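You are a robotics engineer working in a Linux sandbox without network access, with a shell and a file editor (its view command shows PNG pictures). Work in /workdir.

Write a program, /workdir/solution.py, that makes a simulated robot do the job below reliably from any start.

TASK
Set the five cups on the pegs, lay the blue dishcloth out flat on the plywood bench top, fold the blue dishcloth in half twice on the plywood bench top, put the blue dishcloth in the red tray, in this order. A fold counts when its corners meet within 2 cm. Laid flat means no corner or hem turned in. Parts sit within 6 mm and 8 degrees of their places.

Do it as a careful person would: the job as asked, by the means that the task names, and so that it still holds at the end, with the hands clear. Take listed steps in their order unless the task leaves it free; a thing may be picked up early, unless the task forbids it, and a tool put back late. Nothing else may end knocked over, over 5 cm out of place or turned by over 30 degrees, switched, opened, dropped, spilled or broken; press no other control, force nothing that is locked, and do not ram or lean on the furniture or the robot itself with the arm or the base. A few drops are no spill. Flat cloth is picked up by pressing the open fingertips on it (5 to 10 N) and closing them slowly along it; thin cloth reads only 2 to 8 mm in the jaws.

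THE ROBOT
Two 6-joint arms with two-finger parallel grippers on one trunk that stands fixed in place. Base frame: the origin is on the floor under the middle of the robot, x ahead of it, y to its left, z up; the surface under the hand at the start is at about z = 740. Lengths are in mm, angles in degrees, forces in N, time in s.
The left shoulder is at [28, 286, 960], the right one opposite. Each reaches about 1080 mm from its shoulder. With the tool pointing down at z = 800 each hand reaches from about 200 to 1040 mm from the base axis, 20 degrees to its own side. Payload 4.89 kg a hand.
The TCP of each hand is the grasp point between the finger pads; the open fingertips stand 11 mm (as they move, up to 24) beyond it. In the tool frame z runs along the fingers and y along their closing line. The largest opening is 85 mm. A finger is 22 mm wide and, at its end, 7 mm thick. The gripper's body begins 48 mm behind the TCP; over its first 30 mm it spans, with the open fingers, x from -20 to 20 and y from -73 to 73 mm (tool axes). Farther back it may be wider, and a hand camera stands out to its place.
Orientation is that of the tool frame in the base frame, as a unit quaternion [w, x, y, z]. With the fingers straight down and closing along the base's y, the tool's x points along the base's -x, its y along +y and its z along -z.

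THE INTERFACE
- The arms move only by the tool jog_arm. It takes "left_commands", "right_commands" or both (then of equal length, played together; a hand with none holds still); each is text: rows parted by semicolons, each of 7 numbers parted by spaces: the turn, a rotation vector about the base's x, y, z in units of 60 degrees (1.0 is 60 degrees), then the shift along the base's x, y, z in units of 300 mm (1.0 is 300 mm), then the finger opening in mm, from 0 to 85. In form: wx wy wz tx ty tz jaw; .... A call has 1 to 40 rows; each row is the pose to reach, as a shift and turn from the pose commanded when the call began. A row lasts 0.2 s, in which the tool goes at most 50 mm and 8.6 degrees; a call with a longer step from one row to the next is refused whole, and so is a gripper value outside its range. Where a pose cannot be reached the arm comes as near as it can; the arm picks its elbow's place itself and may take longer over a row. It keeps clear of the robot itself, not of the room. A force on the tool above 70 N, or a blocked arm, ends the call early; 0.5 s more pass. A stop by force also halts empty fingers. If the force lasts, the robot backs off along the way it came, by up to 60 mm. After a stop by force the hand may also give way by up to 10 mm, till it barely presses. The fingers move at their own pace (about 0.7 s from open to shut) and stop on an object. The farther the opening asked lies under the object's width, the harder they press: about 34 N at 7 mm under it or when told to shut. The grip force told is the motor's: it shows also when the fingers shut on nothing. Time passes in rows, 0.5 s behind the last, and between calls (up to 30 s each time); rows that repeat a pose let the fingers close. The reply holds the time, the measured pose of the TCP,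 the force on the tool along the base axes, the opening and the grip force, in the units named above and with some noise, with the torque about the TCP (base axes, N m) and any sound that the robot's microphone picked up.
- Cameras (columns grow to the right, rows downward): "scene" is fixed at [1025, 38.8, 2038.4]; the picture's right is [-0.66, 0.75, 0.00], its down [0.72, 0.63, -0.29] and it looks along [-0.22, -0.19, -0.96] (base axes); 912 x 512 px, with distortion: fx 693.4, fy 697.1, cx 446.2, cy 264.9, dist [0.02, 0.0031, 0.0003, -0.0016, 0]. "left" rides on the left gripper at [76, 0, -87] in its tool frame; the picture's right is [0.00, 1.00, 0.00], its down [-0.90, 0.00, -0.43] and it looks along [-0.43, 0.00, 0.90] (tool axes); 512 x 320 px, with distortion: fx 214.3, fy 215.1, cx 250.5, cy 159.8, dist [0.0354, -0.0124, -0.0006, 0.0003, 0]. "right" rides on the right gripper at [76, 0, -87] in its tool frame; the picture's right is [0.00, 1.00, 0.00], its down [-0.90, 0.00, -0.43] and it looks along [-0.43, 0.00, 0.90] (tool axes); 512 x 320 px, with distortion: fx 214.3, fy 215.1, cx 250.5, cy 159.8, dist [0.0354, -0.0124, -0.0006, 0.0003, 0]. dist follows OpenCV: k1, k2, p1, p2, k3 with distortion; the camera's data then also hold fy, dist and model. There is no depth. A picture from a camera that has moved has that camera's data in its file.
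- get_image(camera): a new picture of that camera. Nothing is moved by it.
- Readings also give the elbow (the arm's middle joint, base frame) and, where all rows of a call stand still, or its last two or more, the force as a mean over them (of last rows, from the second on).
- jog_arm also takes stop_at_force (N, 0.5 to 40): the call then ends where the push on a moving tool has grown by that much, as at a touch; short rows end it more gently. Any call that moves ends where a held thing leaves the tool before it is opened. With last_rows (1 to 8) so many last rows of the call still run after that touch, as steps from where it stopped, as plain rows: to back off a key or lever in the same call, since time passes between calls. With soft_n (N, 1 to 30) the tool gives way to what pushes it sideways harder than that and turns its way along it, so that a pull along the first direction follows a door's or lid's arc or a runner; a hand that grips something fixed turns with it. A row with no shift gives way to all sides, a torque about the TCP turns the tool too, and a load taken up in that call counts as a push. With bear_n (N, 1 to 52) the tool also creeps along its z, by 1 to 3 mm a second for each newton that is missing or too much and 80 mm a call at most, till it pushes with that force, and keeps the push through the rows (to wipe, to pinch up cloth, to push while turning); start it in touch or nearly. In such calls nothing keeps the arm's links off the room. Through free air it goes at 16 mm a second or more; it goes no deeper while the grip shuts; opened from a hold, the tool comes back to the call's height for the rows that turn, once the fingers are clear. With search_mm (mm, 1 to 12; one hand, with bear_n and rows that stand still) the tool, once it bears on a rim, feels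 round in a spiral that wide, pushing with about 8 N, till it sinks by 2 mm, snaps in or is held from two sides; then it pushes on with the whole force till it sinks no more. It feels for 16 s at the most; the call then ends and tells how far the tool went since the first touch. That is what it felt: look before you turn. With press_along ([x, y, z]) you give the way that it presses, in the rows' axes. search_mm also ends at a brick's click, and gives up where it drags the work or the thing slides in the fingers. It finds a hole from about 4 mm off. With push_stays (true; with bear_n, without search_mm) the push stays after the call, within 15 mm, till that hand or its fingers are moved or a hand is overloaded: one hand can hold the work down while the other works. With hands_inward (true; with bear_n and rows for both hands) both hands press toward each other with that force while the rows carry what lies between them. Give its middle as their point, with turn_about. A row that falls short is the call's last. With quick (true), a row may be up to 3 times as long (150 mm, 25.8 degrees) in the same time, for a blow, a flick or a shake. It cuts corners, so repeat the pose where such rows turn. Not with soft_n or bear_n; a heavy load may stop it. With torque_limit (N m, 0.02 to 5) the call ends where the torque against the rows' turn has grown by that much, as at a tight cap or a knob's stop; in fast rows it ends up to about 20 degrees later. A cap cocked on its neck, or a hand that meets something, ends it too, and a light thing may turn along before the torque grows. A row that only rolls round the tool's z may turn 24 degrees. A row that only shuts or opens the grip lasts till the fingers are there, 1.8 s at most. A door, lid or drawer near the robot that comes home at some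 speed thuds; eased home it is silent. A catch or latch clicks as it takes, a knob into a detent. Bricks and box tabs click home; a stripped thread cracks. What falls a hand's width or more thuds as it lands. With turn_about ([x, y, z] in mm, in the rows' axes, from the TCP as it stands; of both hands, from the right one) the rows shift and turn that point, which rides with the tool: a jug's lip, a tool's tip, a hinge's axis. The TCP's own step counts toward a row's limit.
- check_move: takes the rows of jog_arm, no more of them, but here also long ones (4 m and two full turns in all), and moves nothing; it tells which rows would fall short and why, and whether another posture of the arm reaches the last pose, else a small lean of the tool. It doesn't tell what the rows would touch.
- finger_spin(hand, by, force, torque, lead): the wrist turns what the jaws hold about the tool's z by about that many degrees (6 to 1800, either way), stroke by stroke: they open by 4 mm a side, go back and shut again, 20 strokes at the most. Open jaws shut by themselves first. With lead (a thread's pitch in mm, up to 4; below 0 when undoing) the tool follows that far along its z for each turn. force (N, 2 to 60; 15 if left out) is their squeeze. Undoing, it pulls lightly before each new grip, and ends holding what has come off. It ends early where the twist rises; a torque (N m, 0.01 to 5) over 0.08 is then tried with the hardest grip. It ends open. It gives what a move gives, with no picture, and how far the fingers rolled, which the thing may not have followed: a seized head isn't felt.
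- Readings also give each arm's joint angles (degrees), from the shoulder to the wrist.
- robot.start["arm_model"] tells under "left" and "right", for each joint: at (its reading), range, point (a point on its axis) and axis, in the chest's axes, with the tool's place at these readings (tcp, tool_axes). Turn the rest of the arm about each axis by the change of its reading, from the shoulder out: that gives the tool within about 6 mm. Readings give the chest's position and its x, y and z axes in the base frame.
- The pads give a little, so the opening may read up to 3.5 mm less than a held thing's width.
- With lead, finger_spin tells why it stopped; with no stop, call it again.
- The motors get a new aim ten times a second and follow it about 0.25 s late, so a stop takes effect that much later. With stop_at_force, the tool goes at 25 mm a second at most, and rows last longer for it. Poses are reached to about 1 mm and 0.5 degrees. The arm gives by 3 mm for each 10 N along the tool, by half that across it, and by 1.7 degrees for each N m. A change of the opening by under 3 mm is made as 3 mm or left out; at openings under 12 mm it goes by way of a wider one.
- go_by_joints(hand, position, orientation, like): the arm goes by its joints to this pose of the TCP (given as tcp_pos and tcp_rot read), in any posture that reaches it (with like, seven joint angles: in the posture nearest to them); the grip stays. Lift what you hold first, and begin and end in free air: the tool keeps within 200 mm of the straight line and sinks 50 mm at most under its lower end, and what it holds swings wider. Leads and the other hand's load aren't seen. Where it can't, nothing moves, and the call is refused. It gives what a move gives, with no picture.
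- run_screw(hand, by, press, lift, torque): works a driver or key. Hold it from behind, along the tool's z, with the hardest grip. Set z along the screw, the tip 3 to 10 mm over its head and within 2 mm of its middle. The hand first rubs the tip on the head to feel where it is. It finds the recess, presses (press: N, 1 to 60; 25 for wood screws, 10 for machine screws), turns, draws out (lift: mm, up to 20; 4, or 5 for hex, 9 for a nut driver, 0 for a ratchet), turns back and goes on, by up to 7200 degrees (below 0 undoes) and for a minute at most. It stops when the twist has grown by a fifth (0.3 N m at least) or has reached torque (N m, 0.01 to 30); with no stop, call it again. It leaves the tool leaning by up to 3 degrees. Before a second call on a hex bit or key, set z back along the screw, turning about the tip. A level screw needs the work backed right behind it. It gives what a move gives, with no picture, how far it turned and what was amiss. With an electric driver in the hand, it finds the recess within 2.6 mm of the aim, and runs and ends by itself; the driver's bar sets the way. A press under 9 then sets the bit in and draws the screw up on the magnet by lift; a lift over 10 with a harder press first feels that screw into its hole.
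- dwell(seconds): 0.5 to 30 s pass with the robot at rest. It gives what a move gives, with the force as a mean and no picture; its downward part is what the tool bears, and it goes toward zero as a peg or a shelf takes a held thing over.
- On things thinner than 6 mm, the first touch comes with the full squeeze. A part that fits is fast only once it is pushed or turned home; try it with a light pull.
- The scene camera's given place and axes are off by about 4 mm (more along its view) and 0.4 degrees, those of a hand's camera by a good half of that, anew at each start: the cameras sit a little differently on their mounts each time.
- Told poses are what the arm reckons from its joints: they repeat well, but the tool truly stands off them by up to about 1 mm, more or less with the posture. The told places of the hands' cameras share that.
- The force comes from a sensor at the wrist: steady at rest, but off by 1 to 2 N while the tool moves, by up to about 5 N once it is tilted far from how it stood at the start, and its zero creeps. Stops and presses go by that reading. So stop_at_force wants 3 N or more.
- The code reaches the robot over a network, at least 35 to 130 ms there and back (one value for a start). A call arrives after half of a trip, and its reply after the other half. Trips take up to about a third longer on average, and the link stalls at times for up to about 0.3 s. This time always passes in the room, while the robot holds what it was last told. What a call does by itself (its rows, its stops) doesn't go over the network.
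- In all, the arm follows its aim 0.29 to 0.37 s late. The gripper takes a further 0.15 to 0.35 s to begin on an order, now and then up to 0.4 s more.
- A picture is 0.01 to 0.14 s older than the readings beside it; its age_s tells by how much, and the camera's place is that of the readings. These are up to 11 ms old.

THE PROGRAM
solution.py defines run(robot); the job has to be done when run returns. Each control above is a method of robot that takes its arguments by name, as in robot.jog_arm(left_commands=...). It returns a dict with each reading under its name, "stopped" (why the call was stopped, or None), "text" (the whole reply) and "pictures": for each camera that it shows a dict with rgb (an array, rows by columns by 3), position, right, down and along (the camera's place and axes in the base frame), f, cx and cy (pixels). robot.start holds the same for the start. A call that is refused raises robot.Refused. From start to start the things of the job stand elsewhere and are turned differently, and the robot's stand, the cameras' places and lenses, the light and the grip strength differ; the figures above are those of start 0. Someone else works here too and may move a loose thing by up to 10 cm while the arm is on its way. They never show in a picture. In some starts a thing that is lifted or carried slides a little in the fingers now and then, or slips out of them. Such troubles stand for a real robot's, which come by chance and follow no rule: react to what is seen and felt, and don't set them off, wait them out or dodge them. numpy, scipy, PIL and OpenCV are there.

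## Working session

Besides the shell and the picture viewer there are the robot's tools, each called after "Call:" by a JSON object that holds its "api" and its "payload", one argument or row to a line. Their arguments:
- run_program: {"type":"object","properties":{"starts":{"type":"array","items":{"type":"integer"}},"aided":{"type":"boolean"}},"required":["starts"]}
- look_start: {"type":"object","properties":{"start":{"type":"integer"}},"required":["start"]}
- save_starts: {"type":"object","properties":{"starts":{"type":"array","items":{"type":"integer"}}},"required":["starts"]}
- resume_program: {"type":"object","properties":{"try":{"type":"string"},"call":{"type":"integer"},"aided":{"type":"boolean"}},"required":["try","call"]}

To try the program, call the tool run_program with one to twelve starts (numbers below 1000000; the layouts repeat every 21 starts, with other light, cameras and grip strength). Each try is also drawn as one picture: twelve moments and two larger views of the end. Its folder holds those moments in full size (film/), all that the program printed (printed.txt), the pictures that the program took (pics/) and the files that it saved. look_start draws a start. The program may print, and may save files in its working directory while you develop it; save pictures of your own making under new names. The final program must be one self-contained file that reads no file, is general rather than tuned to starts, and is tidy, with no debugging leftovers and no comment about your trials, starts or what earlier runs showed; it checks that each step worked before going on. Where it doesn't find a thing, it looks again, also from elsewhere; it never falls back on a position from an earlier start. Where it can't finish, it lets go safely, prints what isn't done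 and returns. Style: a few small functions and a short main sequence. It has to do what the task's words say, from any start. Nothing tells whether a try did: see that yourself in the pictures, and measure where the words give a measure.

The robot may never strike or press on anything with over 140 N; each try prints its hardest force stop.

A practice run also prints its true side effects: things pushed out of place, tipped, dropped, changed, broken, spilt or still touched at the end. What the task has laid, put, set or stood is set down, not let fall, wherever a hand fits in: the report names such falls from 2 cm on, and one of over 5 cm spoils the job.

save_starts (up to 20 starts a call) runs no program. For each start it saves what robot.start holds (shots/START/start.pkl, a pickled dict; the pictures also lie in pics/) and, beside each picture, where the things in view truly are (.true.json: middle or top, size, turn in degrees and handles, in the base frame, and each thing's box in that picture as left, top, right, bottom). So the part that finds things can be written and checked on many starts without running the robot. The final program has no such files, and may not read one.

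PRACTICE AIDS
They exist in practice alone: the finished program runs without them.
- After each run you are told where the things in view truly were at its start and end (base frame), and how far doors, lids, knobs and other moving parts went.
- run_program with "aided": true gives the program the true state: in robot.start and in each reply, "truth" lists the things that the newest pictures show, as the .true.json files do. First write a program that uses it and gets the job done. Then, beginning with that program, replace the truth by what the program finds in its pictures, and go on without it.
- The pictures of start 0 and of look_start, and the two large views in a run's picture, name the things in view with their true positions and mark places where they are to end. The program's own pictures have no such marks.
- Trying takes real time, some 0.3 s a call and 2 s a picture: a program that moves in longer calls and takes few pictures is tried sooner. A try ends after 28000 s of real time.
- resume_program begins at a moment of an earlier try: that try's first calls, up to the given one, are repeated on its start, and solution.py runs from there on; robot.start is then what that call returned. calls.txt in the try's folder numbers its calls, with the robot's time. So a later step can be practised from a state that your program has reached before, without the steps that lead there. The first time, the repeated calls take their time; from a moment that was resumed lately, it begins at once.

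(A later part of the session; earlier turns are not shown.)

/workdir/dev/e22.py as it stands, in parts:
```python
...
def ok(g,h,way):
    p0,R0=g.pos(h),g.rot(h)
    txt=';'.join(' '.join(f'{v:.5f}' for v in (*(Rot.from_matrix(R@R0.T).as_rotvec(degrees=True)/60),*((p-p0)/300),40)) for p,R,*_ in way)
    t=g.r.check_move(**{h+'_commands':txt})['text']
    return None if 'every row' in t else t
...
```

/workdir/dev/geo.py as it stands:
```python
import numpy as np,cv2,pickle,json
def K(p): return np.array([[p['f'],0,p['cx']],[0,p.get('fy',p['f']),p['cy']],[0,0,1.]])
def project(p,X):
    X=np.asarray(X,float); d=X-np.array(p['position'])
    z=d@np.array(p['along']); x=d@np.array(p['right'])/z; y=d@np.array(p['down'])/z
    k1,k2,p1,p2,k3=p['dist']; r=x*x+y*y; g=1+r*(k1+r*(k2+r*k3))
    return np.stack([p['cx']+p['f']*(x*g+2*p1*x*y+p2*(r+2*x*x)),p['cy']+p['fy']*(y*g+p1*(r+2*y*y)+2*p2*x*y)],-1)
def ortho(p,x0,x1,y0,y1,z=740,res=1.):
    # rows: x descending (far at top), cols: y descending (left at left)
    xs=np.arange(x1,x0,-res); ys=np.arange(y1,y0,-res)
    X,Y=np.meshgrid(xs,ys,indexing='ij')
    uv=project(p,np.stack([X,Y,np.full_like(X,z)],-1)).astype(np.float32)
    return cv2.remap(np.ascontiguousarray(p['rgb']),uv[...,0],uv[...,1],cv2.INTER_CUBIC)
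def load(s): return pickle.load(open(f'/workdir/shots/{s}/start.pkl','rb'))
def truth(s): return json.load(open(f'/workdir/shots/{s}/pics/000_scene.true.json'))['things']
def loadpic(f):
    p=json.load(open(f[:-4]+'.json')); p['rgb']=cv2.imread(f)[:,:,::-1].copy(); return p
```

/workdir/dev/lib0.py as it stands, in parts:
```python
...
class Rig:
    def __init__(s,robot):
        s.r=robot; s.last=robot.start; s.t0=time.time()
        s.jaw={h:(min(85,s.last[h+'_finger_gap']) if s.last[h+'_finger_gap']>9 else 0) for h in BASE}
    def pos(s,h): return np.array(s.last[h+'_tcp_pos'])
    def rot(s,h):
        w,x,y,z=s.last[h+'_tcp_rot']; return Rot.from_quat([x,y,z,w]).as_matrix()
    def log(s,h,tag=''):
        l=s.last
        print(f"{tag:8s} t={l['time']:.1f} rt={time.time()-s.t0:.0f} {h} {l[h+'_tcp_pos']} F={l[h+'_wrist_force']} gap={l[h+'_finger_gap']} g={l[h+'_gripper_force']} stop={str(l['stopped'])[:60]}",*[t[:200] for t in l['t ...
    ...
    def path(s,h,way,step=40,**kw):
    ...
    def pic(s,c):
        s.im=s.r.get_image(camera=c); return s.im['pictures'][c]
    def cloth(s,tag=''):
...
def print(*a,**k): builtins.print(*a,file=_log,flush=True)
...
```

View /workdir/dev/z.png

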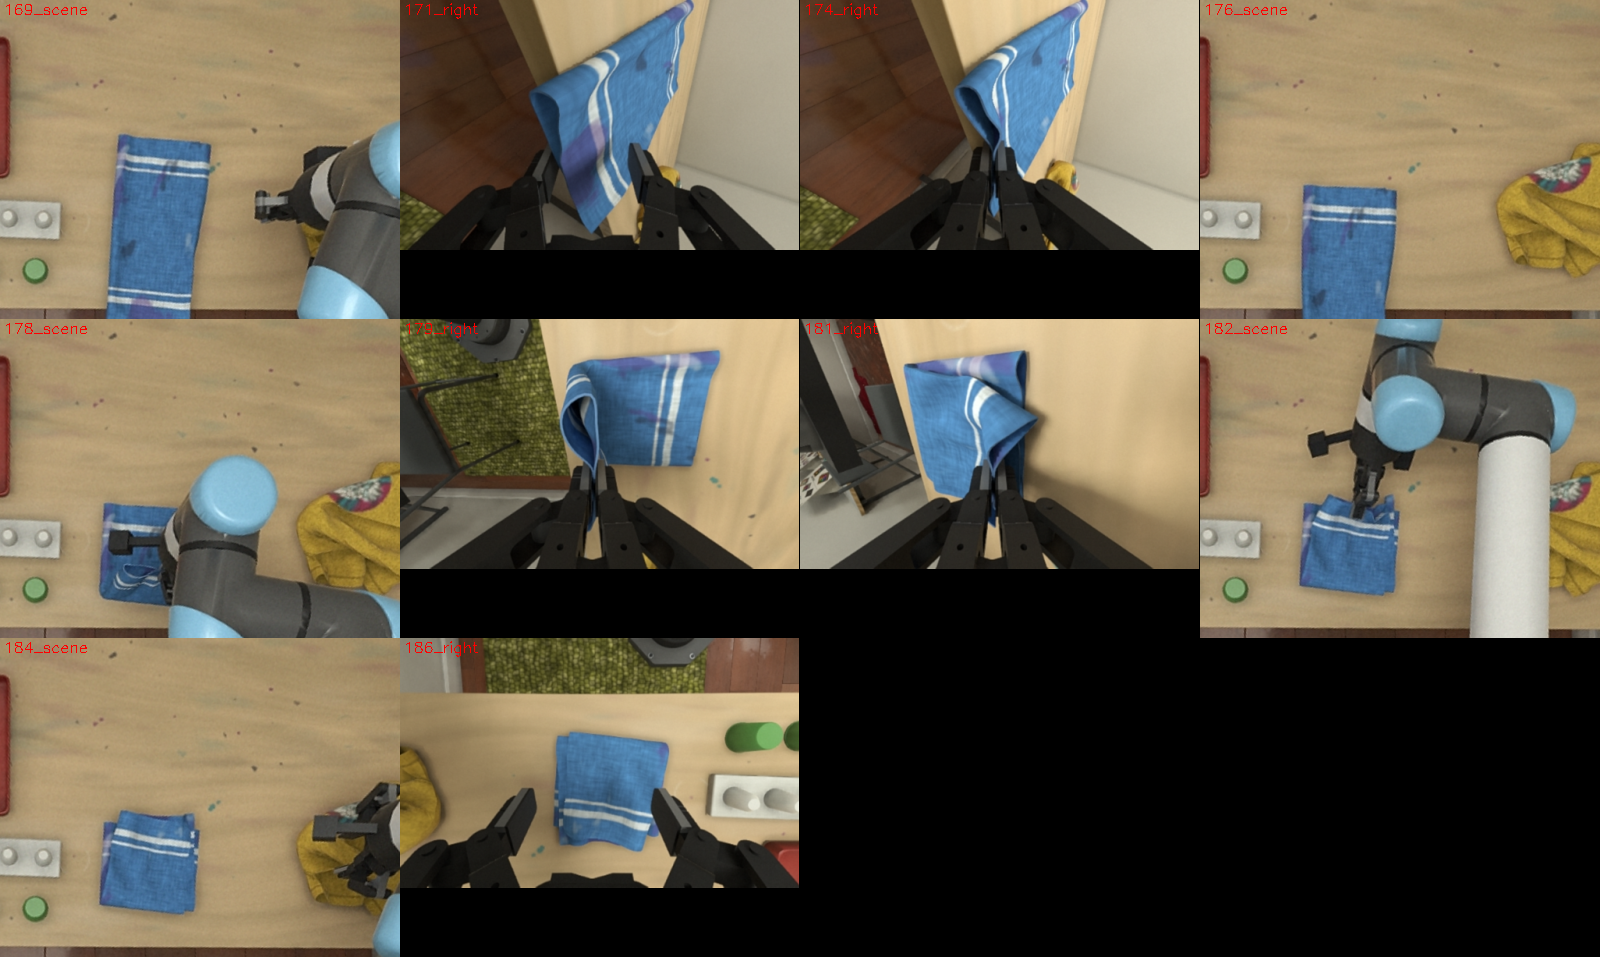

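```bash
mkdir -p /workdir/src; cd /workdir/src; cat > a_core.py <<'E'
"""Sets the cups on their pegs, then spreads the dishcloth, folds it twice and puts it in the tray.

Places are in the base frame, in mm and degrees. A hand's pose is a vector of seven numbers: the
place of its fingertips (3), its yaw, its lean (2: where the fingers point, in degrees) and its opening.
"""
import cv2
import numpy as np
from scipy import ndimage, optimize
from scipy.spatial.transform import Rotation

BENCH = 740.0
TIP = 24.0                      # shut fingertips beyond the TCP
ARM_AXIS = {"left": np.array([60.0, 420.0]), "right": np.array([60.0, -420.0])}
REST = {"left": (500, 230, 960), "right": (480, -560, 960)}


class Stuck(Exception):
    """A step could not be done."""


# ---------------------------------------------------------------- geometry

def norm(v):
    return float(np.linalg.norm(v))


def unit(v):
    return np.asarray(v, float) / max(norm(v), 1e-9)


def heading(degrees):
    return np.array([np.cos(np.radians(degrees)), np.sin(np.radians(degrees))])


def bearing(v):
    return float(np.degrees(np.arctan2(v[1], v[0])))


def left_of(v):
    return np.array([-v[1], v[0]])


def wrap(degrees, period=360, near=0):
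    return near + (degrees - near + period / 2) % period - period / 2


def yaw_closing(direction, near=0):
    """The yaw nearest to `near` at which the fingers close along this direction."""
    return wrap(bearing(direction) - 90, 180, near)


def pose(xy, height, yaw=0, lean=(0, 0), jaw=0):
    return np.array([xy[0], xy[1], BENCH + height, yaw, lean[0], lean[1], jaw], float)


def changed(p, shift=(0, 0), rise=0, jaw=None):
    return np.r_[p[:2] + shift, p[2] + rise, p[3:6], p[6] if jaw is None else jaw]


def leaning(lean):
    return Rotation.from_rotvec([lean[1], -lean[0], 0], degrees=True).as_matrix()


def axes(p):
    return leaning(p[4:6]) @ Rotation.from_euler("z", p[3], degrees=True).as_matrix() @ np.diag([-1.0, 1, -1])


def in_reach(hand, p):
    z = axes(p)[:, 2]
    wrist = p[:3] - (242 + TIP) * z - np.r_[ARM_AXIS[hand], 960]
    aside = np.degrees(np.arcsin(min(1, 134 / norm(wrist[:2]))))
    ahead = heading(bearing(wrist) + (aside if hand == "left" else -aside))
    wrist -= 100 * unit(np.cross(z, np.r_[left_of(ahead), 0]))
    return np.hypot(wrist[:2] @ ahead, wrist[2]) < 803


def reaching(hand, p, toward=None):
    """The pose, leant outward just as far as the arm needs to get there."""
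    outward = unit(p[:2] - ARM_AXIS[hand]) if toward is None else toward
    p = p.copy()
    while not in_reach(hand, p) and p[4:6] @ outward < 60:
        p[4:6] += outward
    return p


# ---------------------------------------------------------------- the robot

class Rig:
    """The robot, moved by poses."""

    def __init__(self, robot):
        self.robot, self.reading = robot, robot.start
        self.jaw = {hand: min(85.0, self.gap(hand)) for hand in ARM_AXIS}

    def gap(self, hand):
        return self.reading[hand + "_finger_gap"]

    def tool(self, hand):
        w, x, y, z = self.reading[hand + "_tcp_rot"]
        return np.array(self.reading[hand + "_tcp_pos"]), Rotation.from_quat([x, y, z, w]).as_matrix()

    def pose(self, hand):
        tcp, frame = self.tool(hand)
        lean = unit(frame[:2, 2]) * np.degrees(np.arccos(np.clip(-frame[2, 2], -1, 1)))
        yaw = bearing(leaning(lean).T @ frame[:, 1]) - 90
        return np.r_[tcp + TIP * frame[:, 2], wrap(yaw), lean, self.jaw[hand]]

    def text(self, hand, rows):
        tcp, frame = self.tool(hand)
        lines = []
        for p in rows:
            turn = Rotation.from_matrix(axes(p) @ frame.T).as_rotvec(degrees=True)
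            shift = p[:3] - TIP * axes(p)[:, 2] - tcp
            lines.append(" ".join(f"{v:.5f}" for v in (*turn / 60, *shift / 300, np.clip(p[6], 0, 85))))
        return ";".join(lines)

    def play(self, rows, **options):
        """Plays one pose a row for each hand named; tells whether all were played."""
        for first in range(0, len(next(iter(rows.values()))), 40):
            part = {hand: poses[first:first + 40] for hand, poses in rows.items()}
            self.reading = self.robot.jog_arm(
                **{hand + "_commands": self.text(hand, poses) for hand, poses in part.items()}, **options)
            self.jaw.update({hand: poses[-1][6] for hand, poses in part.items()})
            if self.reading["stopped"]:
                return False
        return True

    def move(self, ways, step=40, **options):
        """Takes the hands together through their lists of poses, `step` mm a row."""
        now = {hand: self.pose(hand) for hand in ways}
        rows = {hand: [] for hand in ways}
        for stage in zip(*ways.values()):
            goal = {hand: reaching(hand, p) for hand, p in zip(ways, stage)}
            count = max(max(norm(d[:3]) / step, (abs(d[3]) + norm(d[4:6])) / 7.5, 1)
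                        for d in (goal[hand] - now[hand] for hand in ways))
            for hand in ways:
                now[hand][6] = goal[hand][6]
                rows[hand] += list(np.linspace(now[hand], goal[hand], int(np.ceil(count)) + 1)[1:])
            now = goal
        return self.play(rows, **options)

    def go(self, hand, *poses, **options):
        return self.move({hand: poses}, **options)

    def travel(self, hand, goal, *then, over=120):
        """Goes to the goal from above, at least `over` mm over the bench on the way."""
        now = self.pose(hand)
        way = [changed(p, rise=BENCH + over - p[2]) for p in (now, goal) if p[2] < BENCH + over - 3]
        if not self.go(hand, *way, goal, *then) and "left the tool" not in self.reading["stopped"]:
            raise Stuck(f"the {hand} hand was stopped on its way")

    def touch(self, hand, depth, force=3):
        """Lowers the hand by `depth` at most; tells whether it met something."""
        return not self.go(hand, changed(self.pose(hand), rise=-depth), step=4, stop_at_force=force)

    def grip(self, jaw, *hands):
        self.play({hand: [changed(self.pose(hand), jaw=jaw)] * 2 for hand in hands})

    def rest(self, *hands):
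        for hand in hands:
            if norm(self.pose(hand)[:3] - REST[hand]) > 20:
                self.travel(hand, pose(REST[hand], REST[hand][2] - BENCH, jaw=self.jaw[hand]))

    def picture(self, camera):
        shot = self.robot.get_image(camera=camera)["pictures"][camera]
        return Picture(shot, None if camera == "scene" else self.gap(camera))

    def look(self, hand, xy, height, yaw=0, jaw=85):
        """A picture from the hand's camera, held `height` mm straight over this place."""
        p = pose(xy, height, yaw, -12 * heading(yaw), jaw)
        for _ in range(3):
            p[:3] = np.r_[xy, BENCH + height] - axes(p) @ [76, 0, -87 - TIP]
            p = reaching(hand, p)
        self.travel(hand, p, p, over=min(120, p[2] - BENCH))
        return self.picture(hand)


# ---------------------------------------------------------------- pictures

class Picture:
    """A camera's picture, with what the fingers hide marked as unseen."""

    def __init__(self, shot, gap=None):
        self.shot, self.rgb = shot, np.ascontiguousarray(shot["rgb"])
        self.eye = np.array(shot["position"], float)
        self.frame = np.array([shot["right"], shot["down"], shot["along"]], float)
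        self.seen = np.ones(self.rgb.shape[:2], np.uint8)
        if gap is not None:
            row, column = np.indices(self.seen.shape)
            aside = np.abs(column - shot["cx"]) - gap * 0.85
            self.seen[(aside > -8) & (row > 172 + 0.55 * np.maximum(aside - 40, 0)) | (row > 290)] = 0

    def project(self, points):
        d = (np.asarray(points, float) - self.eye) @ self.frame.T
        depth = np.maximum(d[..., 2], 0.3 * np.hypot(d[..., 0], d[..., 1]))
        x, y = d[..., 0] / depth, d[..., 1] / depth
        k1, k2, p1, p2, k3 = self.shot["dist"]
        r = np.minimum(x * x + y * y, 2.5)
        gain = 1 + r * (k1 + r * (k2 + r * k3))
        return np.stack([self.shot["cx"] + self.shot["f"] * (x * gain + 2 * p1 * x * y + p2 * (r + 2 * x * x)),
                         self.shot["cy"] + self.shot["fy"] * (y * gain + p1 * (r + 2 * y * y) + 2 * p2 * x * y)], -1)

    def plan(self, low, high, height=1, cell=1.0):
        return Plan(self, np.array(low, float), np.array(high, float), height, cell)

    def around(self, xy, radius, height=1, cell=1.0):
        return self.plan(np.subtract(xy, radius), np.add(xy, radius), height, cell)


class Plan:
    """A picture redrawn as a top view of a level plane: rows run along x, columns along y."""

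    def __init__(self, picture, low, high, height, cell):
        self.low, self.cell = low, cell
        self.xy = np.stack(np.meshgrid(*[np.arange(a, b, cell) for a, b in zip(low, high)], indexing="ij"), -1)
        pixels = picture.project(np.dstack([self.xy, np.full(self.xy.shape[:2], BENCH + height)])).astype(np.float32)
        self.rgb = cv2.remap(picture.rgb, pixels, None, cv2.INTER_CUBIC)
        self.seen = cv2.remap(picture.seen, pixels, None, cv2.INTER_NEAREST) > 0
        self.r, self.g, self.b = np.moveaxis(np.log(cv2.GaussianBlur(self.rgb.astype(np.float32), (0, 0), 0.8) + 6), 2, 0)
        self.wood = self.seen & (self.r - self.b > 0.2) & (self.r - self.b < 0.8) & (abs(self.r - self.g - 0.2) < 0.17)

    def at(self, layer, points):
        index = np.moveaxis((np.asarray(points) - self.low) / self.cell, -1, 0)
        return ndimage.map_coordinates(np.asarray(layer, np.float32), index, order=1)

    def blobs(self, mask, least):
        """The connected parts of at least `least` square mm, the largest first."""
        labels, count = ndimage.label(mask)
        sizes = np.bincount(labels.ravel(), minlength=count + 1)[1:] * self.cell ** 2
        return [labels == k + 1 for k in np.argsort(-sizes) if sizes[k] >= least]

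    def opened(self, mask, size):
        return cv2.morphologyEx(mask.astype(np.uint8), cv2.MORPH_OPEN, self.disc(size)) > 0

    def grown(self, mask, size):
        return cv2.dilate(mask.astype(np.uint8), self.disc(2 * size)) > 0

    def disc(self, size):
        return cv2.getStructuringElement(cv2.MORPH_ELLIPSE, (int(size / self.cell) | 1,) * 2)

    def green(self):
        return self.seen & (self.g - self.r > 0.08) & (self.g - self.b > 0.16)

    def red(self):
        return self.seen & (self.r - self.g > 0.5) & (self.r - self.b > 0.5)

    def paleness(self):
        """0 on the wood, 1 on what is white."""
        tint = self.r - self.b
        wood = np.median(tint[self.wood]) if self.wood.any() else 0.45
        bright = self.g > (np.median(self.g[self.wood]) if self.wood.any() else 5) - 0.6
        return np.clip((wood - tint - 0.08) / 0.2, 0, 1) * (tint > -0.25) * bright * self.seen

E
cat > b_find.py <<'E'

# ---------------------------------------------------------------- the rigid things

WORK_AREA = ((560, -780), (1190, 340))
CUP = ((21, 0), (16, 40))       # radius and height of its mouth and of its base
RACK = (275, 60, 12)            # the drainer's board
PEG_PITCH = 55


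def box_outline(size, out=0):
    """Points spaced along a rectangle's outline, `out` mm outside it."""
    a, b = size[0] / 2, size[1] / 2
    along, across = np.arange(8 - a, a - 7, 4), np.arange(8 - b, b - 7, 2)
    return np.vstack([np.c_[along, np.full_like(along, s * (b + out))] for s in (1, -1)]
                     + [np.c_[np.full_like(across, s * (a + out)), across] for s in (1, -1)])


def placed(points, place):
    """Points given in a thing's own axes, with the thing at x, y and turn."""
    u = heading(place[2])
    return np.asarray(points, float) @ np.array([u, left_of(u)]) + place[:2]


def fit_box(plan, layer, size, turns):
    """Where a rectangle of this size best covers the layer: x, y and turn, and how well."""
    layer = np.where(plan.seen, layer - 0.5, 0).astype(np.float32)
    coarse = cv2.resize(layer, None, fx=plan.cell / 4, fy=plan.cell / 4, interpolation=cv2.INTER_AREA)
    reach = np.arange(-44, 45) * 4.0
    grid = np.stack(np.meshgrid(reach, reach, indexing="ij"), -1)
    best = (-np.inf, None)
    for turn in turns:
        beyond = np.maximum(abs(grid @ heading(turn)) - size[0] / 2, abs(grid @ heading(turn + 90)) - size[1] / 2)
        kernel = ((beyond < 0) * 1.0 - ((beyond > 2) & (beyond < 18))).astype(np.float32)
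        score = cv2.filter2D(coarse, -1, kernel, borderType=cv2.BORDER_CONSTANT)
        index = np.unravel_index(score.argmax(), score.shape)
        if score[index] > best[0]:
            best = score[index], np.r_[plan.low + 4 * np.array(index) + 2, turn]
    inside, outside = (np.vstack([box_outline(size, s * d) for d in (1, 3, 5)]) for s in (-1, 1))

    def misfit(place):
        return plan.at(layer, placed(outside, place)).mean() - plan.at(layer, placed(inside, place)).mean()

    found = optimize.minimize(misfit, best[1], method="Nelder-Mead",
                              options={"initial_simplex": best[1] + np.vstack([np.zeros(3), np.diag([3, 3, 2])])})
    return found.x, -found.fun


def find_rack(picture, near=None):
    plan = picture.plan(*WORK_AREA, RACK[2] - 2, 2) if near is None else picture.around(near[:2], 260, RACK[2] - 2)
    turns = range(0, 180, 4) if near is None else near[2] + np.arange(-32, 33, 4)
    place, fit = fit_box(plan, plan.paleness(), RACK, turns)
    return place if fit > 0.3 else None


def find_tray(picture):
    """The tray's x, y and turn."""
    plan = picture.plan(*WORK_AREA, 20, 2)
    for blob in plan.blobs(plan.opened(plan.red() & (plan.xy[..., 0] > 600), 10), 30000):
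        centre, size, turn = cv2.minAreaRect(plan.xy[blob].astype(np.float32))
        if 185 < min(size) and max(size) < 250:
            return np.r_[centre, wrap(turn, 90)]
    return None


def cup_outline(picture, xy, foot):
    """The outline that a cup standing mouth down at this place has in a plan at its half height."""
    turn = np.linspace(0, 2 * np.pi, 24, endpoint=False)
    rims = np.vstack([np.c_[xy[0] + r * np.cos(turn), xy[1] + r * np.sin(turn), np.full(24, BENCH + foot + z)]
                      for r, z in CUP])
    rays = rims - picture.eye
    flat = picture.eye[:2] + rays[:, :2] * ((BENCH + foot + 20 - picture.eye[2]) / rays[:, 2:])
    return cv2.moments(cv2.convexHull(flat.astype(np.float32)))


def find_cups(picture, low=WORK_AREA[0], high=WORK_AREA[1], foot=0):
    """The places of the cups that are seen whole and alone."""
    plan = picture.plan(low, high, foot + 20)
    cups = []
    for blob in plan.blobs(plan.opened(plan.green(), 9), 700):
        xy = middle = plan.xy[blob].mean(0)
        for _ in range(3):
            outline = cup_outline(picture, xy, foot)
            xy = xy + middle - np.array([outline["m10"], outline["m01"]]) / outline["m00"]
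        rim = plan.grown(blob, 8) & ~blob
        if 0.7 < blob.sum() / outline["m00"] < 1.35 and plan.seen[rim].mean() > 0.85 and xy[0] > 585:
            cups.append(xy)
    return cups

E
cat > ../dev/t1.py <<'E'
import sys; sys.path.insert(0,'/workdir/dev')
import geo
exec(open('/workdir/src/a_core.py').read()); exec(open('/workdir/src/b_find.py').read())
np.set_printoptions(precision=1,suppress=True)
for s in range(40):
    p=Picture(geo.load(s)['pictures']['scene']); t=geo.truth(s)
    cups=[np.array(x['centre'][:2]) for x in t if 'dosing' in x['name']]; d=[x for x in t if 'drainer' in x['name']][0]; tr=[x for x in t if x['name']=='cloth tray'][0]
    f=find_cups(p); r=find_rack(p); y=find_tray(p)
    print(s,len(cups),len(f),[round(min(norm(c-k) for k in cups)) for c in f], None if r is None else np.r_[r[:2]-d['centre'][:2],wrap(r[2]-d['yaw'],180)], None if y is None else np.r_[y[:2]-tr['top'][:2],y[2]])
E
time python3 ../dev/t1.py
```

```text
0 5 5 [2, 2, 2, 3, 4] [ 0.2 -2.2  0.3] [ 1. -2.  0.]
1 5 5 [4, 4, 4, 4, 5] [ 3.   3.2 -0. ] [3. 2. 0.]
2 5 5 [4, 4, 5, 6, 5] [-1.2 -5.  -0.2] [ 0. -4.  0.]
3 5 5 [4, 3, 3, 2, 1] [0.1 2.3 0.4] [2. 2. 0.]
4 5 5 [11, 11, 11, 10, 10] [  1.  -10.5   0. ] [  1. -12.   0.]
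5 5 5 [3, 4, 4, 4, 4] [-2.5  3.9  0.1] [-3.  2.  0.]
6 5 5 [6, 6, 5, 4, 5] [ 3.2 -5.7 -0.2] [ 4. -7.  0.]
7 5 5 [6, 6, 5, 4, 5] [-5.4 -1.5 -0.2] [-7. -3.  0.]
8 5 5 [6, 7, 8, 9, 9] [3.  8.  0.1] [4. 7. 0.]
9 5 5 [4, 1, 2, 2, 2] [ 0.  -3.   0.7] [-1. -2.  0.]
10 5 5 [7, 6, 7, 6, 6] [-0.  -6.5  0. ] [-1. -6.  0.]
11 5 5 [5, 6, 6, 6, 6] [-2.   5.5  0. ] [-1.  6.  0.]
12 5 5 [8, 7, 10, 9, 9] [ 8.9  0.4 -0.4] [ 9. -2.  0.]
13 5 5 [7, 6, 5, 7, 6] [-0. -6.  0.] [ 0. -6.  0.]
14 5 5 [1, 1, 3, 2, 1] [-1.6 -0.4 -0.3] [-3. -2.  0.]
15 5 5 [9, 9, 9, 9, 9] [-5.9  6.7 -0.4] [-7.  6.  0.]
16 5 5 [5, 6, 6, 6, 6] [-3.6 -4.5  0.2] [-2. -5.  0.]
17 5 5 [16, 14, 10, 9, 8] [-4.3 -9.2 -0.8] [ -2. -10.   0.]
18 5 5 [10, 9, 12, 10, 10] [10.4  1.8 -0.4] [13.  3.  0.]
19 5 5 [20, 18, 15, 15, 16] [ -8.8 -13.4  -0.2] [ -6. -13.   0.]
20 5 5 [5, 4, 4, 5, 5] [ 0.9 -4.4 -0.6] [ 2. -6.  0.]
21 5 5 [2, 1, 1, 0, 1] [ 0.4 -0.   0.3] [1. 0. 0.]
22 5 5 [3, 3, 3, 3, 2] [ 0.5 -2.4  0.3] [ 1. -1.  0.]
23 5 5 [3, 3, 3, 3, 3] [ 0.6 -3.9 -0.5] [ 2. -4.  0.]
24 5 5 [6, 7, 7, 5, 6] [ 7.2 -0.2  0.1] [10. -1.  0.]
25 5 5 [3, 4, 3, 4, 3] [-3.  -2.5  0. ] [-2. -1.  0.]
26 5 5 [5, 4, 5, 5, 5] [-5.3  0.7 -0.2] [-5. -1.  0.]
27 5 5 [5, 4, 3, 2, 2] [ 1.7  2.8 -0.2] [5. 2. 0.]
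28 5 5 [8, 8, 9, 8, 8] [ 6.  -4.5  0.8] [ 6. -4.  0.]
29 5 5 [2, 2, 5, 3, 4] [-0.1 -2.9  0.4] [-1. -3.  0.]
30 5 5 [9, 12, 10, 11, 11] [-4.6 -8.8  0.2] [-4. -8.  0.]
31 5 5 [15, 15, 15, 15, 13] [-10.    7.5  -0. ] [-9.  7.  0.]
32 5 5 [6, 5, 4, 4, 3] [4.  1.5 0. ] [5. 2. 0.]
33 5 5 [4, 7, 6, 5, 5] [-3.2 -0.2 -0.1] [-2.  1.  0.]
34 5 5 [5, 3, 3, 3, 3] [ 2.6 -2.6 -0.7] [ 4. -4.  0.]
35 5 5 [9, 8, 8, 8, 8] [0.7 7.7 0.2] [1. 8. 0.]
36 5 5 [3, 4, 4, 3, 4] [ 3.7  0.8 -0.6] [5. 0. 0.]
37 5 5 [5, 5, 5, 5, 6] [ 2.1 -4.6  0.2] None
38 5 5 [10, 11, 12, 11, 12] [10.  -2.7 -0.6] [10. -5.  0.]
39 5 5 [7, 4, 6, 4, 5] [ 2.2 -4.5 -0.4] [ 4. -4.  0.]
real	0m7.983s
user	0m7.736s
sys	0m0.716s
```

```bash
cd /workdir/src; cat > c_cups.py <<'E'

# ---------------------------------------------------------------- the cups

def overviews(rig):
    """Pictures of the bench: from the fixed camera first, then from a hand at several places."""
    yield rig.picture("scene")
    for hand, xy, height in (("right", (720, -220), 380), ("right", (720, -480), 330), ("right", (700, 30), 330)):
        yield rig.look(hand, xy, height)


def search(rig, finder, name):
    for picture in overviews(rig):
        found = finder(picture)
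        if found is not None:
            return found
    raise Stuck(f"the {name} was not found")


def pegs_of(rack):
    return sorted(placed([(k * PEG_PITCH, 0) for k in range(-2, 3)], rack), key=lambda xy: -xy[1])


def inspect_rack(rig, hand, rack, jaw=85):
    """The drainer's place, seen from close by, and its free pegs from left to right."""
    for _ in range(3):
        picture = rig.look(hand, rack[:2], 200, wrap(rack[2] - 90, 180), jaw)
        found = find_rack(picture, rack)
        if found is not None and norm(found[:2] - rack[:2]) < 30:
            tops = picture.around(found[:2], 160, RACK[2] + CUP[1][1])
            ring = np.array([8 * heading(a) for a in range(0, 360, 45)])
            return found, [peg for peg in pegs_of(found) if tops.at(tops.green(), peg + ring).mean() < 0.6]
        rack = found if found is not None else search(rig, find_rack, "drainer")
    raise Stuck("the drainer could not be seen from close by")


def loose(cups, rack):
    return [xy for xy in cups if min(norm(xy - peg) for peg in pegs_of(rack)) > 32]


def freest_yaw(picture, xy, near):
    """The yaw at which the open fingers keep farthest from the cup's neighbours."""
    plan = picture.around(xy, 90)
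    others = plan.opened(plan.seen & ~plan.wood & (plan.xy[..., 0] > 590), 5)
    others &= np.linalg.norm(plan.xy - xy, axis=-1) > 29
    room = np.minimum(ndimage.distance_transform_edt(~others), 18) if others.any() else np.ones(others.shape)
    fingers = [(a, s * b) for a in (-11, 0, 11) for b in (31, 38, 46) for s in (1, -1)]
    return max(range(-90, 91, 10),
               key=lambda yaw: plan.at(room, placed(fingers, np.r_[xy, yaw])).min() - abs(wrap(yaw - near, 180)) / 90)


def take_cup(rig, hand, xy, rack):
    """Grips the cup that stands near this place and lifts it; tells whether it is held."""
    for _ in range(3):
        picture = rig.look(hand, xy, 200)
        cups = loose(find_cups(picture, xy - 170, xy + 170), rack)
        if not cups:
            return False
        aim, xy = xy, min(cups, key=lambda cup: norm(cup - xy))
        if norm(xy - aim) < 25:
            break
    grasp = pose(xy, 14, freest_yaw(picture, xy, 0), jaw=58)
    rig.travel(hand, changed(grasp, rise=42), over=88)
    if rig.go(hand, grasp, step=5, stop_at_force=5):
        rig.grip(28, hand)
        if 30 < rig.gap(hand) < 41:
            rig.go(hand, changed(rig.pose(hand), rise=86 if xy[1] > 0 else 60), step=25)
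            return rig.gap(hand) > 30
        rig.grip(58, hand)
    rig.go(hand, changed(grasp, rise=80))
    return False


def seat_cup(rig, hand, rack):
    """Lowers the held cup over the leftmost free peg; gives the drainer's place."""
    for _ in range(3):
        rack, free = inspect_rack(rig, hand, rack, jaw=28)
        if rig.gap(hand) < 30 or not free:
            break
        above = pose(free[0], 74, wrap(rack[2], 180, 75 if hand == "right" else -75), jaw=28)
        rig.go(hand, above, above)
        rig.touch(hand, 54, force=4)
        if rig.pose(hand)[2] - BENCH < 42:
            rig.grip(50, hand)
            rig.go(hand, changed(rig.pose(hand), rise=60))
            return rack
        rig.go(hand, above)
    if rig.gap(hand) > 30:
        raise Stuck("a cup would not go on its peg")
    return rack


def set_cups(rig):
    rack = search(rig, find_rack, "drainer")
    for _ in range(4):
        for picture in overviews(rig):
            rack = found if (found := find_rack(picture, rack)) is not None else rack
            cups = sorted(loose(find_cups(picture), rack), key=lambda xy: -xy[1])
            if cups:
                break
        for xy in cups:
            hand = "right" if in_reach("right", pose(xy + 15, 100)) else "left"
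            rig.rest("left" if hand == "right" else "right")
            if take_cup(rig, hand, xy, rack):
                rack = seat_cup(rig, hand, rack)
        rig.rest("left")
        rack, free = inspect_rack(rig, "right", rack)
        if not free:
            return rack
        rig.rest("right")
    raise Stuck(f"{len(free)} of the pegs have no cup")

E
cat > ../dev/wrap.py <<'E'


# ---- dev wrapper
import builtins, json, time, traceback
np.set_printoptions(precision=1,suppress=True,linewidth=200)
_log=open('log.txt','w'); _truths={}
def log(*a): builtins.print(*a,file=_log,flush=True)
class Spy:
    def __init__(s,r): s.r=r; s.start=r.start; s.Refused=r.Refused; s.n=0; s.t=r.start.get('time',0); s.cloth=None
    def jog_arm(s,**k):
        s.n+=1; r=s.r.jog_arm(**k); s.t=r['time']
        for h in ('left','right'):
            if h+'_commands' in k:
                log(f"  j{s.n} t={r['time']:.0f} {h[0]} {r[h+'_tcp_pos']} gap={r[h+'_finger_gap']} g={r[h+'_gripper_force']} F={r[h+'_wrist_force']}",str(r['stopped'] or '')[:70],*['!!'+t[-110:] for t in r['text'].split('\n') if 'out of reach' in t and h in t[:6]])
        return r
    def get_image(s,**k):
        s.n+=1; r=s.r.get_image(**k); _truths[s.n]=[t for t in r.get('truth',[]) if 'dish' in t['name'] or 'dosing' in t['name'] or 'drainer' in t['name']]
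        c=[t for t in r.get('truth',[]) if 'dish' in t['name']]
        if c: s.cloth=c[0]
        log(f"  p{s.n} {k['camera']}",*([[[int(v) for v in q] for q in c[0]['own_corners']],c[0]['lies_open'],int(c[0]['top_z'])] if c and s.verbose else []))
        return r
    verbose=False
    def __getattr__(s,n): return getattr(s.r,n)
def dev(f):
    def run(robot):
        spy=Spy(robot); t0=time.time()
        try: f(spy)
        except Exception: log(traceback.format_exc()); builtins.print(traceback.format_exc()[-400:])
        json.dump(_truths,open('truths.json','w')); log('real',round(time.time()-t0),'robot',spy.t)
    return run
E
cat > ../dev/m1.py <<'E'
@dev
def run(robot):
    rig=Rig(robot); rack=set_cups(rig); robot.verbose=True; rig.rest('right')
    plan=rig.picture('scene').plan((600,-700),(1190,-100),15,2)
    b=plan.blobs(plan.seen&(plan.b-plan.r>0.2),3000)[0]; c=plan.xy[b].mean(0)
    rig.look('right',c,230,0); rig.look('right',c+[0,-50],185,-90)
E
cat > ../dev/mk.sh <<'E'
#!/bin/bash
cd /workdir; cat src/[a-y]_*.py dev/wrap.py "${@/#/dev/}" > solution.py; python3 -c "import ast;ast.parse(open('solution.py').read())"
E
chmod +x ../dev/mk.sh; ../dev/mk.sh m1.py
```

```text
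(no output)
```

Call:
{"api": "run_program", "payload": {
  "starts": [0,14,17],
  "aided": true
}}

```text
start 0: the program ran to its end; ended at 194 s after 104 calls; force stops 0; side effects: none; picture: runs/031_start0/film.png
truly, at the start (base frame, mm): cup drainer middle [729.0, -135.0, 761.0], turned -89.0 degrees; green dosing cup middle [644.0, 54.0, 760.0], turned 39.0 degrees; green dosing cup middle [629.0, -21.0, 760.0], turned 103.0 degrees; green dosing cup middle [772.0, -428.0, 760.0], turned -113.0 degrees; green dosing cup middle [648.0, -202.0, 760.0], turned -86.0 degrees; green dosing cup middle [651.0, -364.0, 760.0], turned 156.0 degrees; blue dishcloth middle [942.0, -350.0, 757.0], its own corners [[910.0, -305.0, 741.0], [880.0, -431.0, 754.0], [956.0, -463.0, 741.0], [1032.0, -296.0, 741.0]], 32% lying open; plywood bench top top [888.0, -336.0, 740.0], turned -90.0 degrees; cloth tray top [896.0, -95.0, 744.0], turned -90.0 degrees; white squeeze bottle middle [748.0, 90.0, 778.0], turned -82.0 degrees; purple tip cap middle [663.0, 187.0, 748.0], turned -180.0 degrees; pink nozzle middle [728.0, 177.0, 757.0], turned -180.0 degrees; black tip cap middle [663.0, 242.0, 748.0], turned -180.0 degrees; white nozzle middle [728.0, 239.0, 757.0], turned 180.0 degrees; purple squeeze bottle middle [838.0, 90.0, 778.0], turned -101.0 degrees; white tip cap middle [663.0, 297.0, 748.0], turned -180.0 degrees
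truly, at the end (base frame, mm): cup drainer middle [721.0, -138.0, 761.0], turned -89.0 degrees; green dosing cup middle [720.0, -26.0, 772.0], turned 103.0 degrees; green dosing cup middle [719.0, -86.0, 772.0], turned -165.0 degrees; green dosing cup middle [723.0, -252.0, 772.0], turned -22.0 degrees; green dosing cup middle [720.0, -142.0, 772.0], turned 4.0 degrees; green dosing cup middle [722.0, -197.0, 772.0], turned -112.0 degrees; blue dishcloth middle [942.0, -350.0, 757.0], its own corners [[910.0, -305.0, 741.0], [880.0, -431.0, 754.0], [956.0, -463.0, 741.0], [1032.0, -296.0, 741.0]], 32% lying open; plywood bench top top [888.0, -336.0, 740.0], turned -90.0 degrees; cloth tray top [896.0, -95.0, 744.0], turned -90.0 degrees; black tip cap middle [663.0, 242.0, 748.0], turned -180.0 degrees; purple tip cap middle [663.0, 187.0, 748.0], turned -180.0 degrees; white tip cap middle [663.0, 297.0, 748.0], turned -180.0 degrees; pink tip cap middle [663.0, 352.0, 748.0], turned -180.0 degrees; white nozzle middle [728.0, 239.0, 757.0], turned 180.0 degrees; pink nozzle middle [728.0, 177.0, 757.0], turned -180.0 degrees; black nozzle middle [728.0, 301.0, 757.0], turned 180.0 degrees
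ack (most recent call last):
  File "solution.py", line 479, in run
    try: f(spy)
         ~^^^^^
  File "solution.py", line 485, in run
    rig=Rig(robot); rack=set_cups(rig); robot.verbose=True; rig.rest('right')
                         ~~~~~~~~^^^^^
  File "solution.py", line 451, in set_cups
    raise Stuck(f"{len(free)} of the pegs have no cup")
<run_path>.Stuck: 3 of the pegs have no cup

start 14: the program ran to its end; ended at 136 s after 72 calls; force stops 0; side effects: none; picture: runs/031_start14/film.png
truly, at the start (base frame, mm): cup drainer middle [723.0, -99.0, 761.0], turned -92.0 degrees; green dosing cup middle [780.0, 202.0, 760.0], turned -180.0 degrees; green dosing cup middle [640.0, -15.0, 760.0], turned 157.0 degrees; green dosing cup middle [636.0, -117.0, 760.0], turned 170.0 degrees; green dosing cup middle [638.0, -197.0, 760.0], turned -165.0 degrees; green dosing cup middle [663.0, -283.0, 760.0], turned -143.0 degrees; blue dishcloth middle [929.0, -295.0, 758.0], its own corners [[879.0, -240.0, 741.0], [873.0, -370.0, 742.0], [950.0, -396.0, 741.0], [980.0, -167.0, 741.0]], 34% lying open; plywood bench top top [888.0, -286.0, 740.0], turned -90.0 degrees; cloth tray top [896.0, -45.0, 744.0], turned -90.0 degrees; white squeeze bottle middle [748.0, 140.0, 778.0], turned -82.0 degrees; purple tip cap middle [663.0, 237.0, 748.0], turned -180.0 degrees; pink nozzle middle [728.0, 227.0, 757.0], turned -180.0 degrees; purple squeeze bottle middle [838.0, 140.0, 778.0], turned -101.0 degrees; black tip cap middle [663.0, 292.0, 748.0], turned -180.0 degrees; white nozzle middle [728.0, 289.0, 757.0], turned 180.0 degrees; white tip cap middle [663.0, 347.0, 748.0], turned -180.0 degrees
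truly, at the end (base frame, mm): cup drainer middle [723.0, -99.0, 761.0], turned -92.0 degrees; green dosing cup middle [729.0, 10.0, 772.0], turned 88.0 degrees; green dosing cup middle [726.0, -46.0, 772.0], turned -113.0 degrees; green dosing cup middle [724.0, -102.0, 772.0], turned -62.0 degrees; green dosing cup middle [722.0, -155.0, 772.0], turned -78.0 degrees; green dosing cup middle [720.0, -211.0, 772.0], turned -66.0 degrees; blue dishcloth middle [929.0, -295.0, 758.0], its own corners [[879.0, -240.0, 741.0], [873.0, -370.0, 742.0], [950.0, -396.0, 741.0], [980.0, -167.0, 741.0]], 34% lying open; plywood bench top top [888.0, -286.0, 740.0], turned -90.0 degrees; cloth tray top [896.0, -45.0, 744.0], turned -90.0 degrees; purple tip cap middle [663.0, 237.0, 748.0], turned -180.0 degrees; black tip cap middle [663.0, 292.0, 748.0], turned -180.0 degrees; white tip cap middle [663.0, 347.0, 748.0], turned -180.0 degrees; pink nozzle middle [728.0, 227.0, 757.0], turned -180.0 degrees; white nozzle middle [728.0, 289.0, 757.0], turned 180.0 degrees; pink tip cap middle [663.0, 402.0, 748.0], turned -180.0 degrees; white squeeze bottle middle [748.0, 140.0, 778.0], turned -82.0 degrees

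start 17: the program ran to its end; ended at 136 s after 71 calls; force stops 0; side effects: none; picture: runs/031_start17/film.png
truly, at the start (base frame, mm): cup drainer middle [712.0, -234.0, 761.0], turned -90.0 degrees; green dosing cup middle [666.0, 8.0, 760.0], turned 71.0 degrees; green dosing cup middle [619.0, -62.0, 760.0], turned 118.0 degrees; green dosing cup middle [762.0, -542.0, 760.0], turned -24.0 degrees; green dosing cup middle [630.0, -166.0, 760.0], turned 103.0 degrees; green dosing cup middle [739.0, -434.0, 760.0], turned 111.0 degrees; blue dishcloth middle [836.0, -450.0, 760.0], its own corners [[831.0, -387.0, 741.0], [745.0, -480.0, 762.0], [777.0, -519.0, 750.0], [950.0, -395.0, 741.0]], 29% lying open; plywood bench top top [888.0, -436.0, 740.0], turned -90.0 degrees; cloth tray top [896.0, -195.0, 744.0], turned -90.0 degrees; purple tip cap middle [663.0, 87.0, 748.0], turned -180.0 degrees; white squeeze bottle middle [748.0, -10.0, 778.0], turned -82.0 degrees; pink nozzle middle [728.0, 77.0, 757.0], turned -180.0 degrees; black tip cap middle [663.0, 142.0, 748.0], turned -180.0 degrees; white nozzle middle [728.0, 139.0, 757.0], turned 180.0 degrees; white tip cap middle [663.0, 197.0, 748.0], turned -180.0 degrees; black nozzle middle [728.0, 201.0, 757.0], turned 180.0 degrees
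truly, at the end (base frame, mm): cup drainer middle [712.0, -234.0, 761.0], turned -90.0 degrees; green dosing cup middle [710.0, -122.0, 772.0], turned 163.0 degrees; green dosing cup middle [710.0, -179.0, 772.0], turned 128.0 degrees; green dosing cup middle [709.0, -343.0, 772.0], turned 67.0 degrees; green dosing cup middle [710.0, -234.0, 772.0], turned -166.0 degrees; green dosing cup middle [709.0, -288.0, 772.0], turned -160.0 degrees; blue dishcloth middle [836.0, -450.0, 760.0], its own corners [[831.0, -387.0, 741.0], [745.0, -480.0, 762.0], [777.0, -519.0, 750.0], [950.0, -395.0, 741.0]], 29% lying open; plywood bench top top [888.0, -436.0, 740.0], turned -90.0 degrees; cloth tray top [896.0, -195.0, 744.0], turned -90.0 degrees; pink tip cap middle [663.0, 252.0, 748.0], turned -180.0 degrees; white tip cap middle [663.0, 197.0, 748.0], turned -180.0 degrees; black tip cap middle [663.0, 142.0, 748.0], turned -180.0 degrees; purple tip cap middle [663.0, 87.0, 748.0], turned -180.0 degrees; black nozzle middle [728.0, 201.0, 757.0], turned 180.0 degrees; purple nozzle middle [728.0, 263.0, 757.0], turned -180.0 degrees; yellow t-shirt middle [744.0, -885.0, 764.0], its own corners (two of the hem, then the upper outer ends) [[737.0, -855.0, 741.0], [725.0, -877.0, 741.0], [768.0, -934.0, 741.0], [664.0, -868.0, 747.0]], the middle of its top edge [805.0, -884.0, 750.0], 23% lying open
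```

```bash
cd /workdir/runs; tail -qn1 03[123]*/log.txt; head -24 031*/log.txt; grep -h '!!' 03[123]*/log.txt | head
```

```text
real 143 robot 193.6
real 100 robot 136.0
real 101 robot 135.6
==> 031_start0/log.txt <==
  p1 scene
  p2 scene
  j3 t=2 l [499.9, 230.3, 984.1] gap=85.0 g=0.0 F=[0.5, 0.2, 0.3] 
  j4 t=6 r [700.4, 50.3, 838.7] gap=85.0 g=0.0 F=[0.8, 0.0, -0.2] 
  p5 right
  j6 t=9 r [641.4, 53.4, 820.4] gap=58.4 g=0.1 F=[0.6, -0.3, 0.2] 
  j7 t=11 r [641.8, 53.8, 777.6] gap=58.4 g=0.0 F=[-0.3, -0.1, 0.6] 
  j8 t=14 r [641.8, 53.8, 777.6] gap=34.6 g=31.5 F=[-0.2, -0.3, 0.4] 
  j9 t=15 r [641.7, 54.0, 863.9] gap=34.6 g=31.6 F=[0.1, -0.1, 0.0] 
  j10 t=17 r [785.2, -136.2, 839.2] gap=34.6 g=31.5 F=[0.9, 0.9, -0.5] 
  p11 right
  j12 t=21 r [723.5, -19.9, 838.1] gap=34.6 g=31.9 F=[0.4, -0.5, -0.4] 
  j13 t=25 r [723.1, -20.2, 790.6] gap=37.1 g=33.8 F=[0.2, 0.0, -0.2] stopped in row 14 (right hand): the force on the tool changed by as mu
  j14 t=26 r [723.2, -20.2, 790.7] gap=50.0 g=0.0 F=[0.3, 0.1, -0.2] 
  j15 t=28 r [723.7, -19.7, 851.5] gap=50.0 g=0.1 F=[0.2, 0.0, -0.7] 
  j16 t=32 r [686.5, -24.6, 838.6] gap=85.0 g=0.0 F=[0.9, 0.7, -0.5] 
  p17 right
  j18 t=33 r [625.9, -20.6, 820.5] gap=58.1 g=0.1 F=[0.3, -0.5, -0.1] 
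  j19 t=36 r [625.7, -21.3, 777.9] gap=58.1 g=0.1 F=[0.2, -0.3, 0.1] 
  j20 t=38 r [626.4, -21.8, 778.2] gap=34.3 g=27.6 F=[0.1, 0.0, 0.2] 
  j21 t=40 r [626.3, -21.9, 837.6] gap=34.3 g=27.9 F=[0.3, -0.1, -0.4] 
  j22 t=42 r [781.8, -128.4, 839.3] gap=34.3 g=28.0 F=[0.6, 0.6, -0.4] 
  p23 right
  j24 t=46 r [722.6, -84.0, 837.5] gap=34.3 g=27.4 F=[0.5, -0.4, -0.2] 

==> 031_start14/log.txt <==
  p1 scene
  p2 scene
  j3 t=2 r [479.5, -560.1, 984.0] gap=85.2 g=0.1 F=[0.2, -0.1, 0.2] 
  j4 t=4 l [835.9, 201.2, 838.7] gap=85.2 g=0.0 F=[-0.2, 0.4, -0.6] 
  p5 left
  j6 t=6 l [782.3, 200.7, 821.2] gap=58.5 g=0.0 F=[-0.2, 0.4, -0.1] 
  j7 t=8 l [780.7, 201.1, 777.4] gap=58.5 g=0.0 F=[-0.1, 0.3, 0.0] 
  j8 t=10 l [780.8, 201.3, 777.5] gap=35.5 g=22.2 F=[-0.2, 0.5, -0.8] 
  j9 t=12 l [781.1, 201.6, 863.1] gap=35.5 g=22.6 F=[-0.6, 0.4, -0.4] 
  j10 t=14 l [789.5, -110.4, 847.0] gap=35.5 g=22.3 F=[-0.3, 0.7, -0.1] 
  p11 left
  j12 t=18 l [728.6, 9.5, 838.9] gap=35.5 g=23.0 F=[-0.2, 0.4, 0.0] 
  j13 t=21 l [728.5, 9.2, 789.7] gap=35.5 g=22.9 F=[-0.4, -0.1, 0.4] stopped in row 14 (left hand): the force on the tool changed by as muc
  j14 t=23 l [728.5, 9.2, 789.8] gap=50.3 g=0.1 F=[-0.1, 0.3, -0.2] 
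  j15 t=24 l [729.0, 9.6, 849.2] gap=50.3 g=0.0 F=[-0.2, 0.5, -0.4] 
  j16 t=27 l [499.6, 229.4, 984.3] gap=50.3 g=0.0 F=[-0.2, 0.2, -0.3] 
  j17 t=32 r [695.1, -14.4, 838.6] gap=85.2 g=0.1 F=[0.1, -0.3, 0.0] 
  p18 right
  j19 t=33 r [640.2, -17.0, 820.5] gap=58.5 g=0.0 F=[0.2, -0.3, 0.2] 
  j20 t=36 r [640.3, -17.0, 778.2] gap=58.0 g=0.0 F=[0.0, -0.1, 0.2] 
  j21 t=38 r [640.3, -17.2, 778.5] gap=34.9 g=22.4 F=[0.4, 0.1, 0.4] 
  j22 t=39 r [640.4, -17.2, 837.9] gap=34.9 g=22.4 F=[0.0, -0.1, -0.6] 
  j23 t=41 r [780.5, -103.3, 838.8] gap=34.9 g=21.8 F=[0.3, 0.3, -0.1] 
  p24 right

==> 031_start17/log.txt <==
  p1 scene
  p2 scene
  j3 t=2 l [500.1, 230.2, 983.5] gap=85.3 g=0.1 F=[0.7, -0.2, 0.1] 
  j4 t=6 r [717.7, 0.8, 839.2] gap=85.3 g=0.1 F=[0.7, 0.2, -0.3] 
  p5 right
  j6 t=8 r [663.0, 7.0, 820.1] gap=58.5 g=0.0 F=[-0.2, -0.5, -0.5] 
  j7 t=10 r [663.2, 7.2, 778.1] gap=58.1 g=0.1 F=[0.1, 0.2, 0.0] 
  j8 t=12 r [663.2, 7.2, 778.3] gap=34.7 g=17.0 F=[0.6, -0.3, 0.4] 
  j9 t=14 r [662.8, 6.9, 863.6] gap=34.7 g=16.6 F=[-0.1, -0.2, -0.6] 
  j10 t=16 r [763.7, -244.4, 839.6] gap=34.7 g=17.4 F=[-0.2, 0.1, 0.3] 
  p11 right
  j12 t=20 r [709.7, -124.3, 837.9] gap=34.7 g=16.6 F=[0.4, -0.5, -0.4] 
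  j13 t=23 r [709.9, -124.5, 790.2] gap=36.7 g=20.5 F=[-0.3, 0.1, 1.7] stopped in row 14 (right hand): the force on the tool changed by as mu
  j14 t=25 r [709.9, -124.5, 790.2] gap=50.0 g=0.0 F=[-0.5, 0.1, 0.3] 
  j15 t=26 r [709.6, -124.6, 849.9] gap=50.0 g=0.0 F=[-0.3, -0.2, -0.7] 
  j16 t=29 r [670.9, -69.9, 839.9] gap=84.7 g=0.0 F=[0.4, -0.6, -0.8] 
  p17 right
  j18 t=33 r [616.7, -63.4, 819.9] gap=58.1 g=0.1 F=[0.0, 0.3, -0.5] 
  j19 t=36 r [616.8, -63.5, 778.1] gap=57.5 g=0.1 F=[0.5, -0.6, -0.1] 
  j20 t=37 r [616.6, -63.6, 777.2] gap=36.0 g=15.9 F=[-0.2, -0.3, 0.7] 
  j21 t=38 r [616.4, -63.5, 837.3] gap=36.0 g=16.2 F=[0.4, -0.6, -1.1] 
  j22 t=42 r [764.8, -234.6, 839.6] gap=36.0 g=16.3 F=[0.0, -0.3, -0.2] 
  p23 right
  j24 t=46 r [710.0, -180.6, 838.3] gap=36.0 g=17.0 F=[0.6, -0.2, 0.0] 
```

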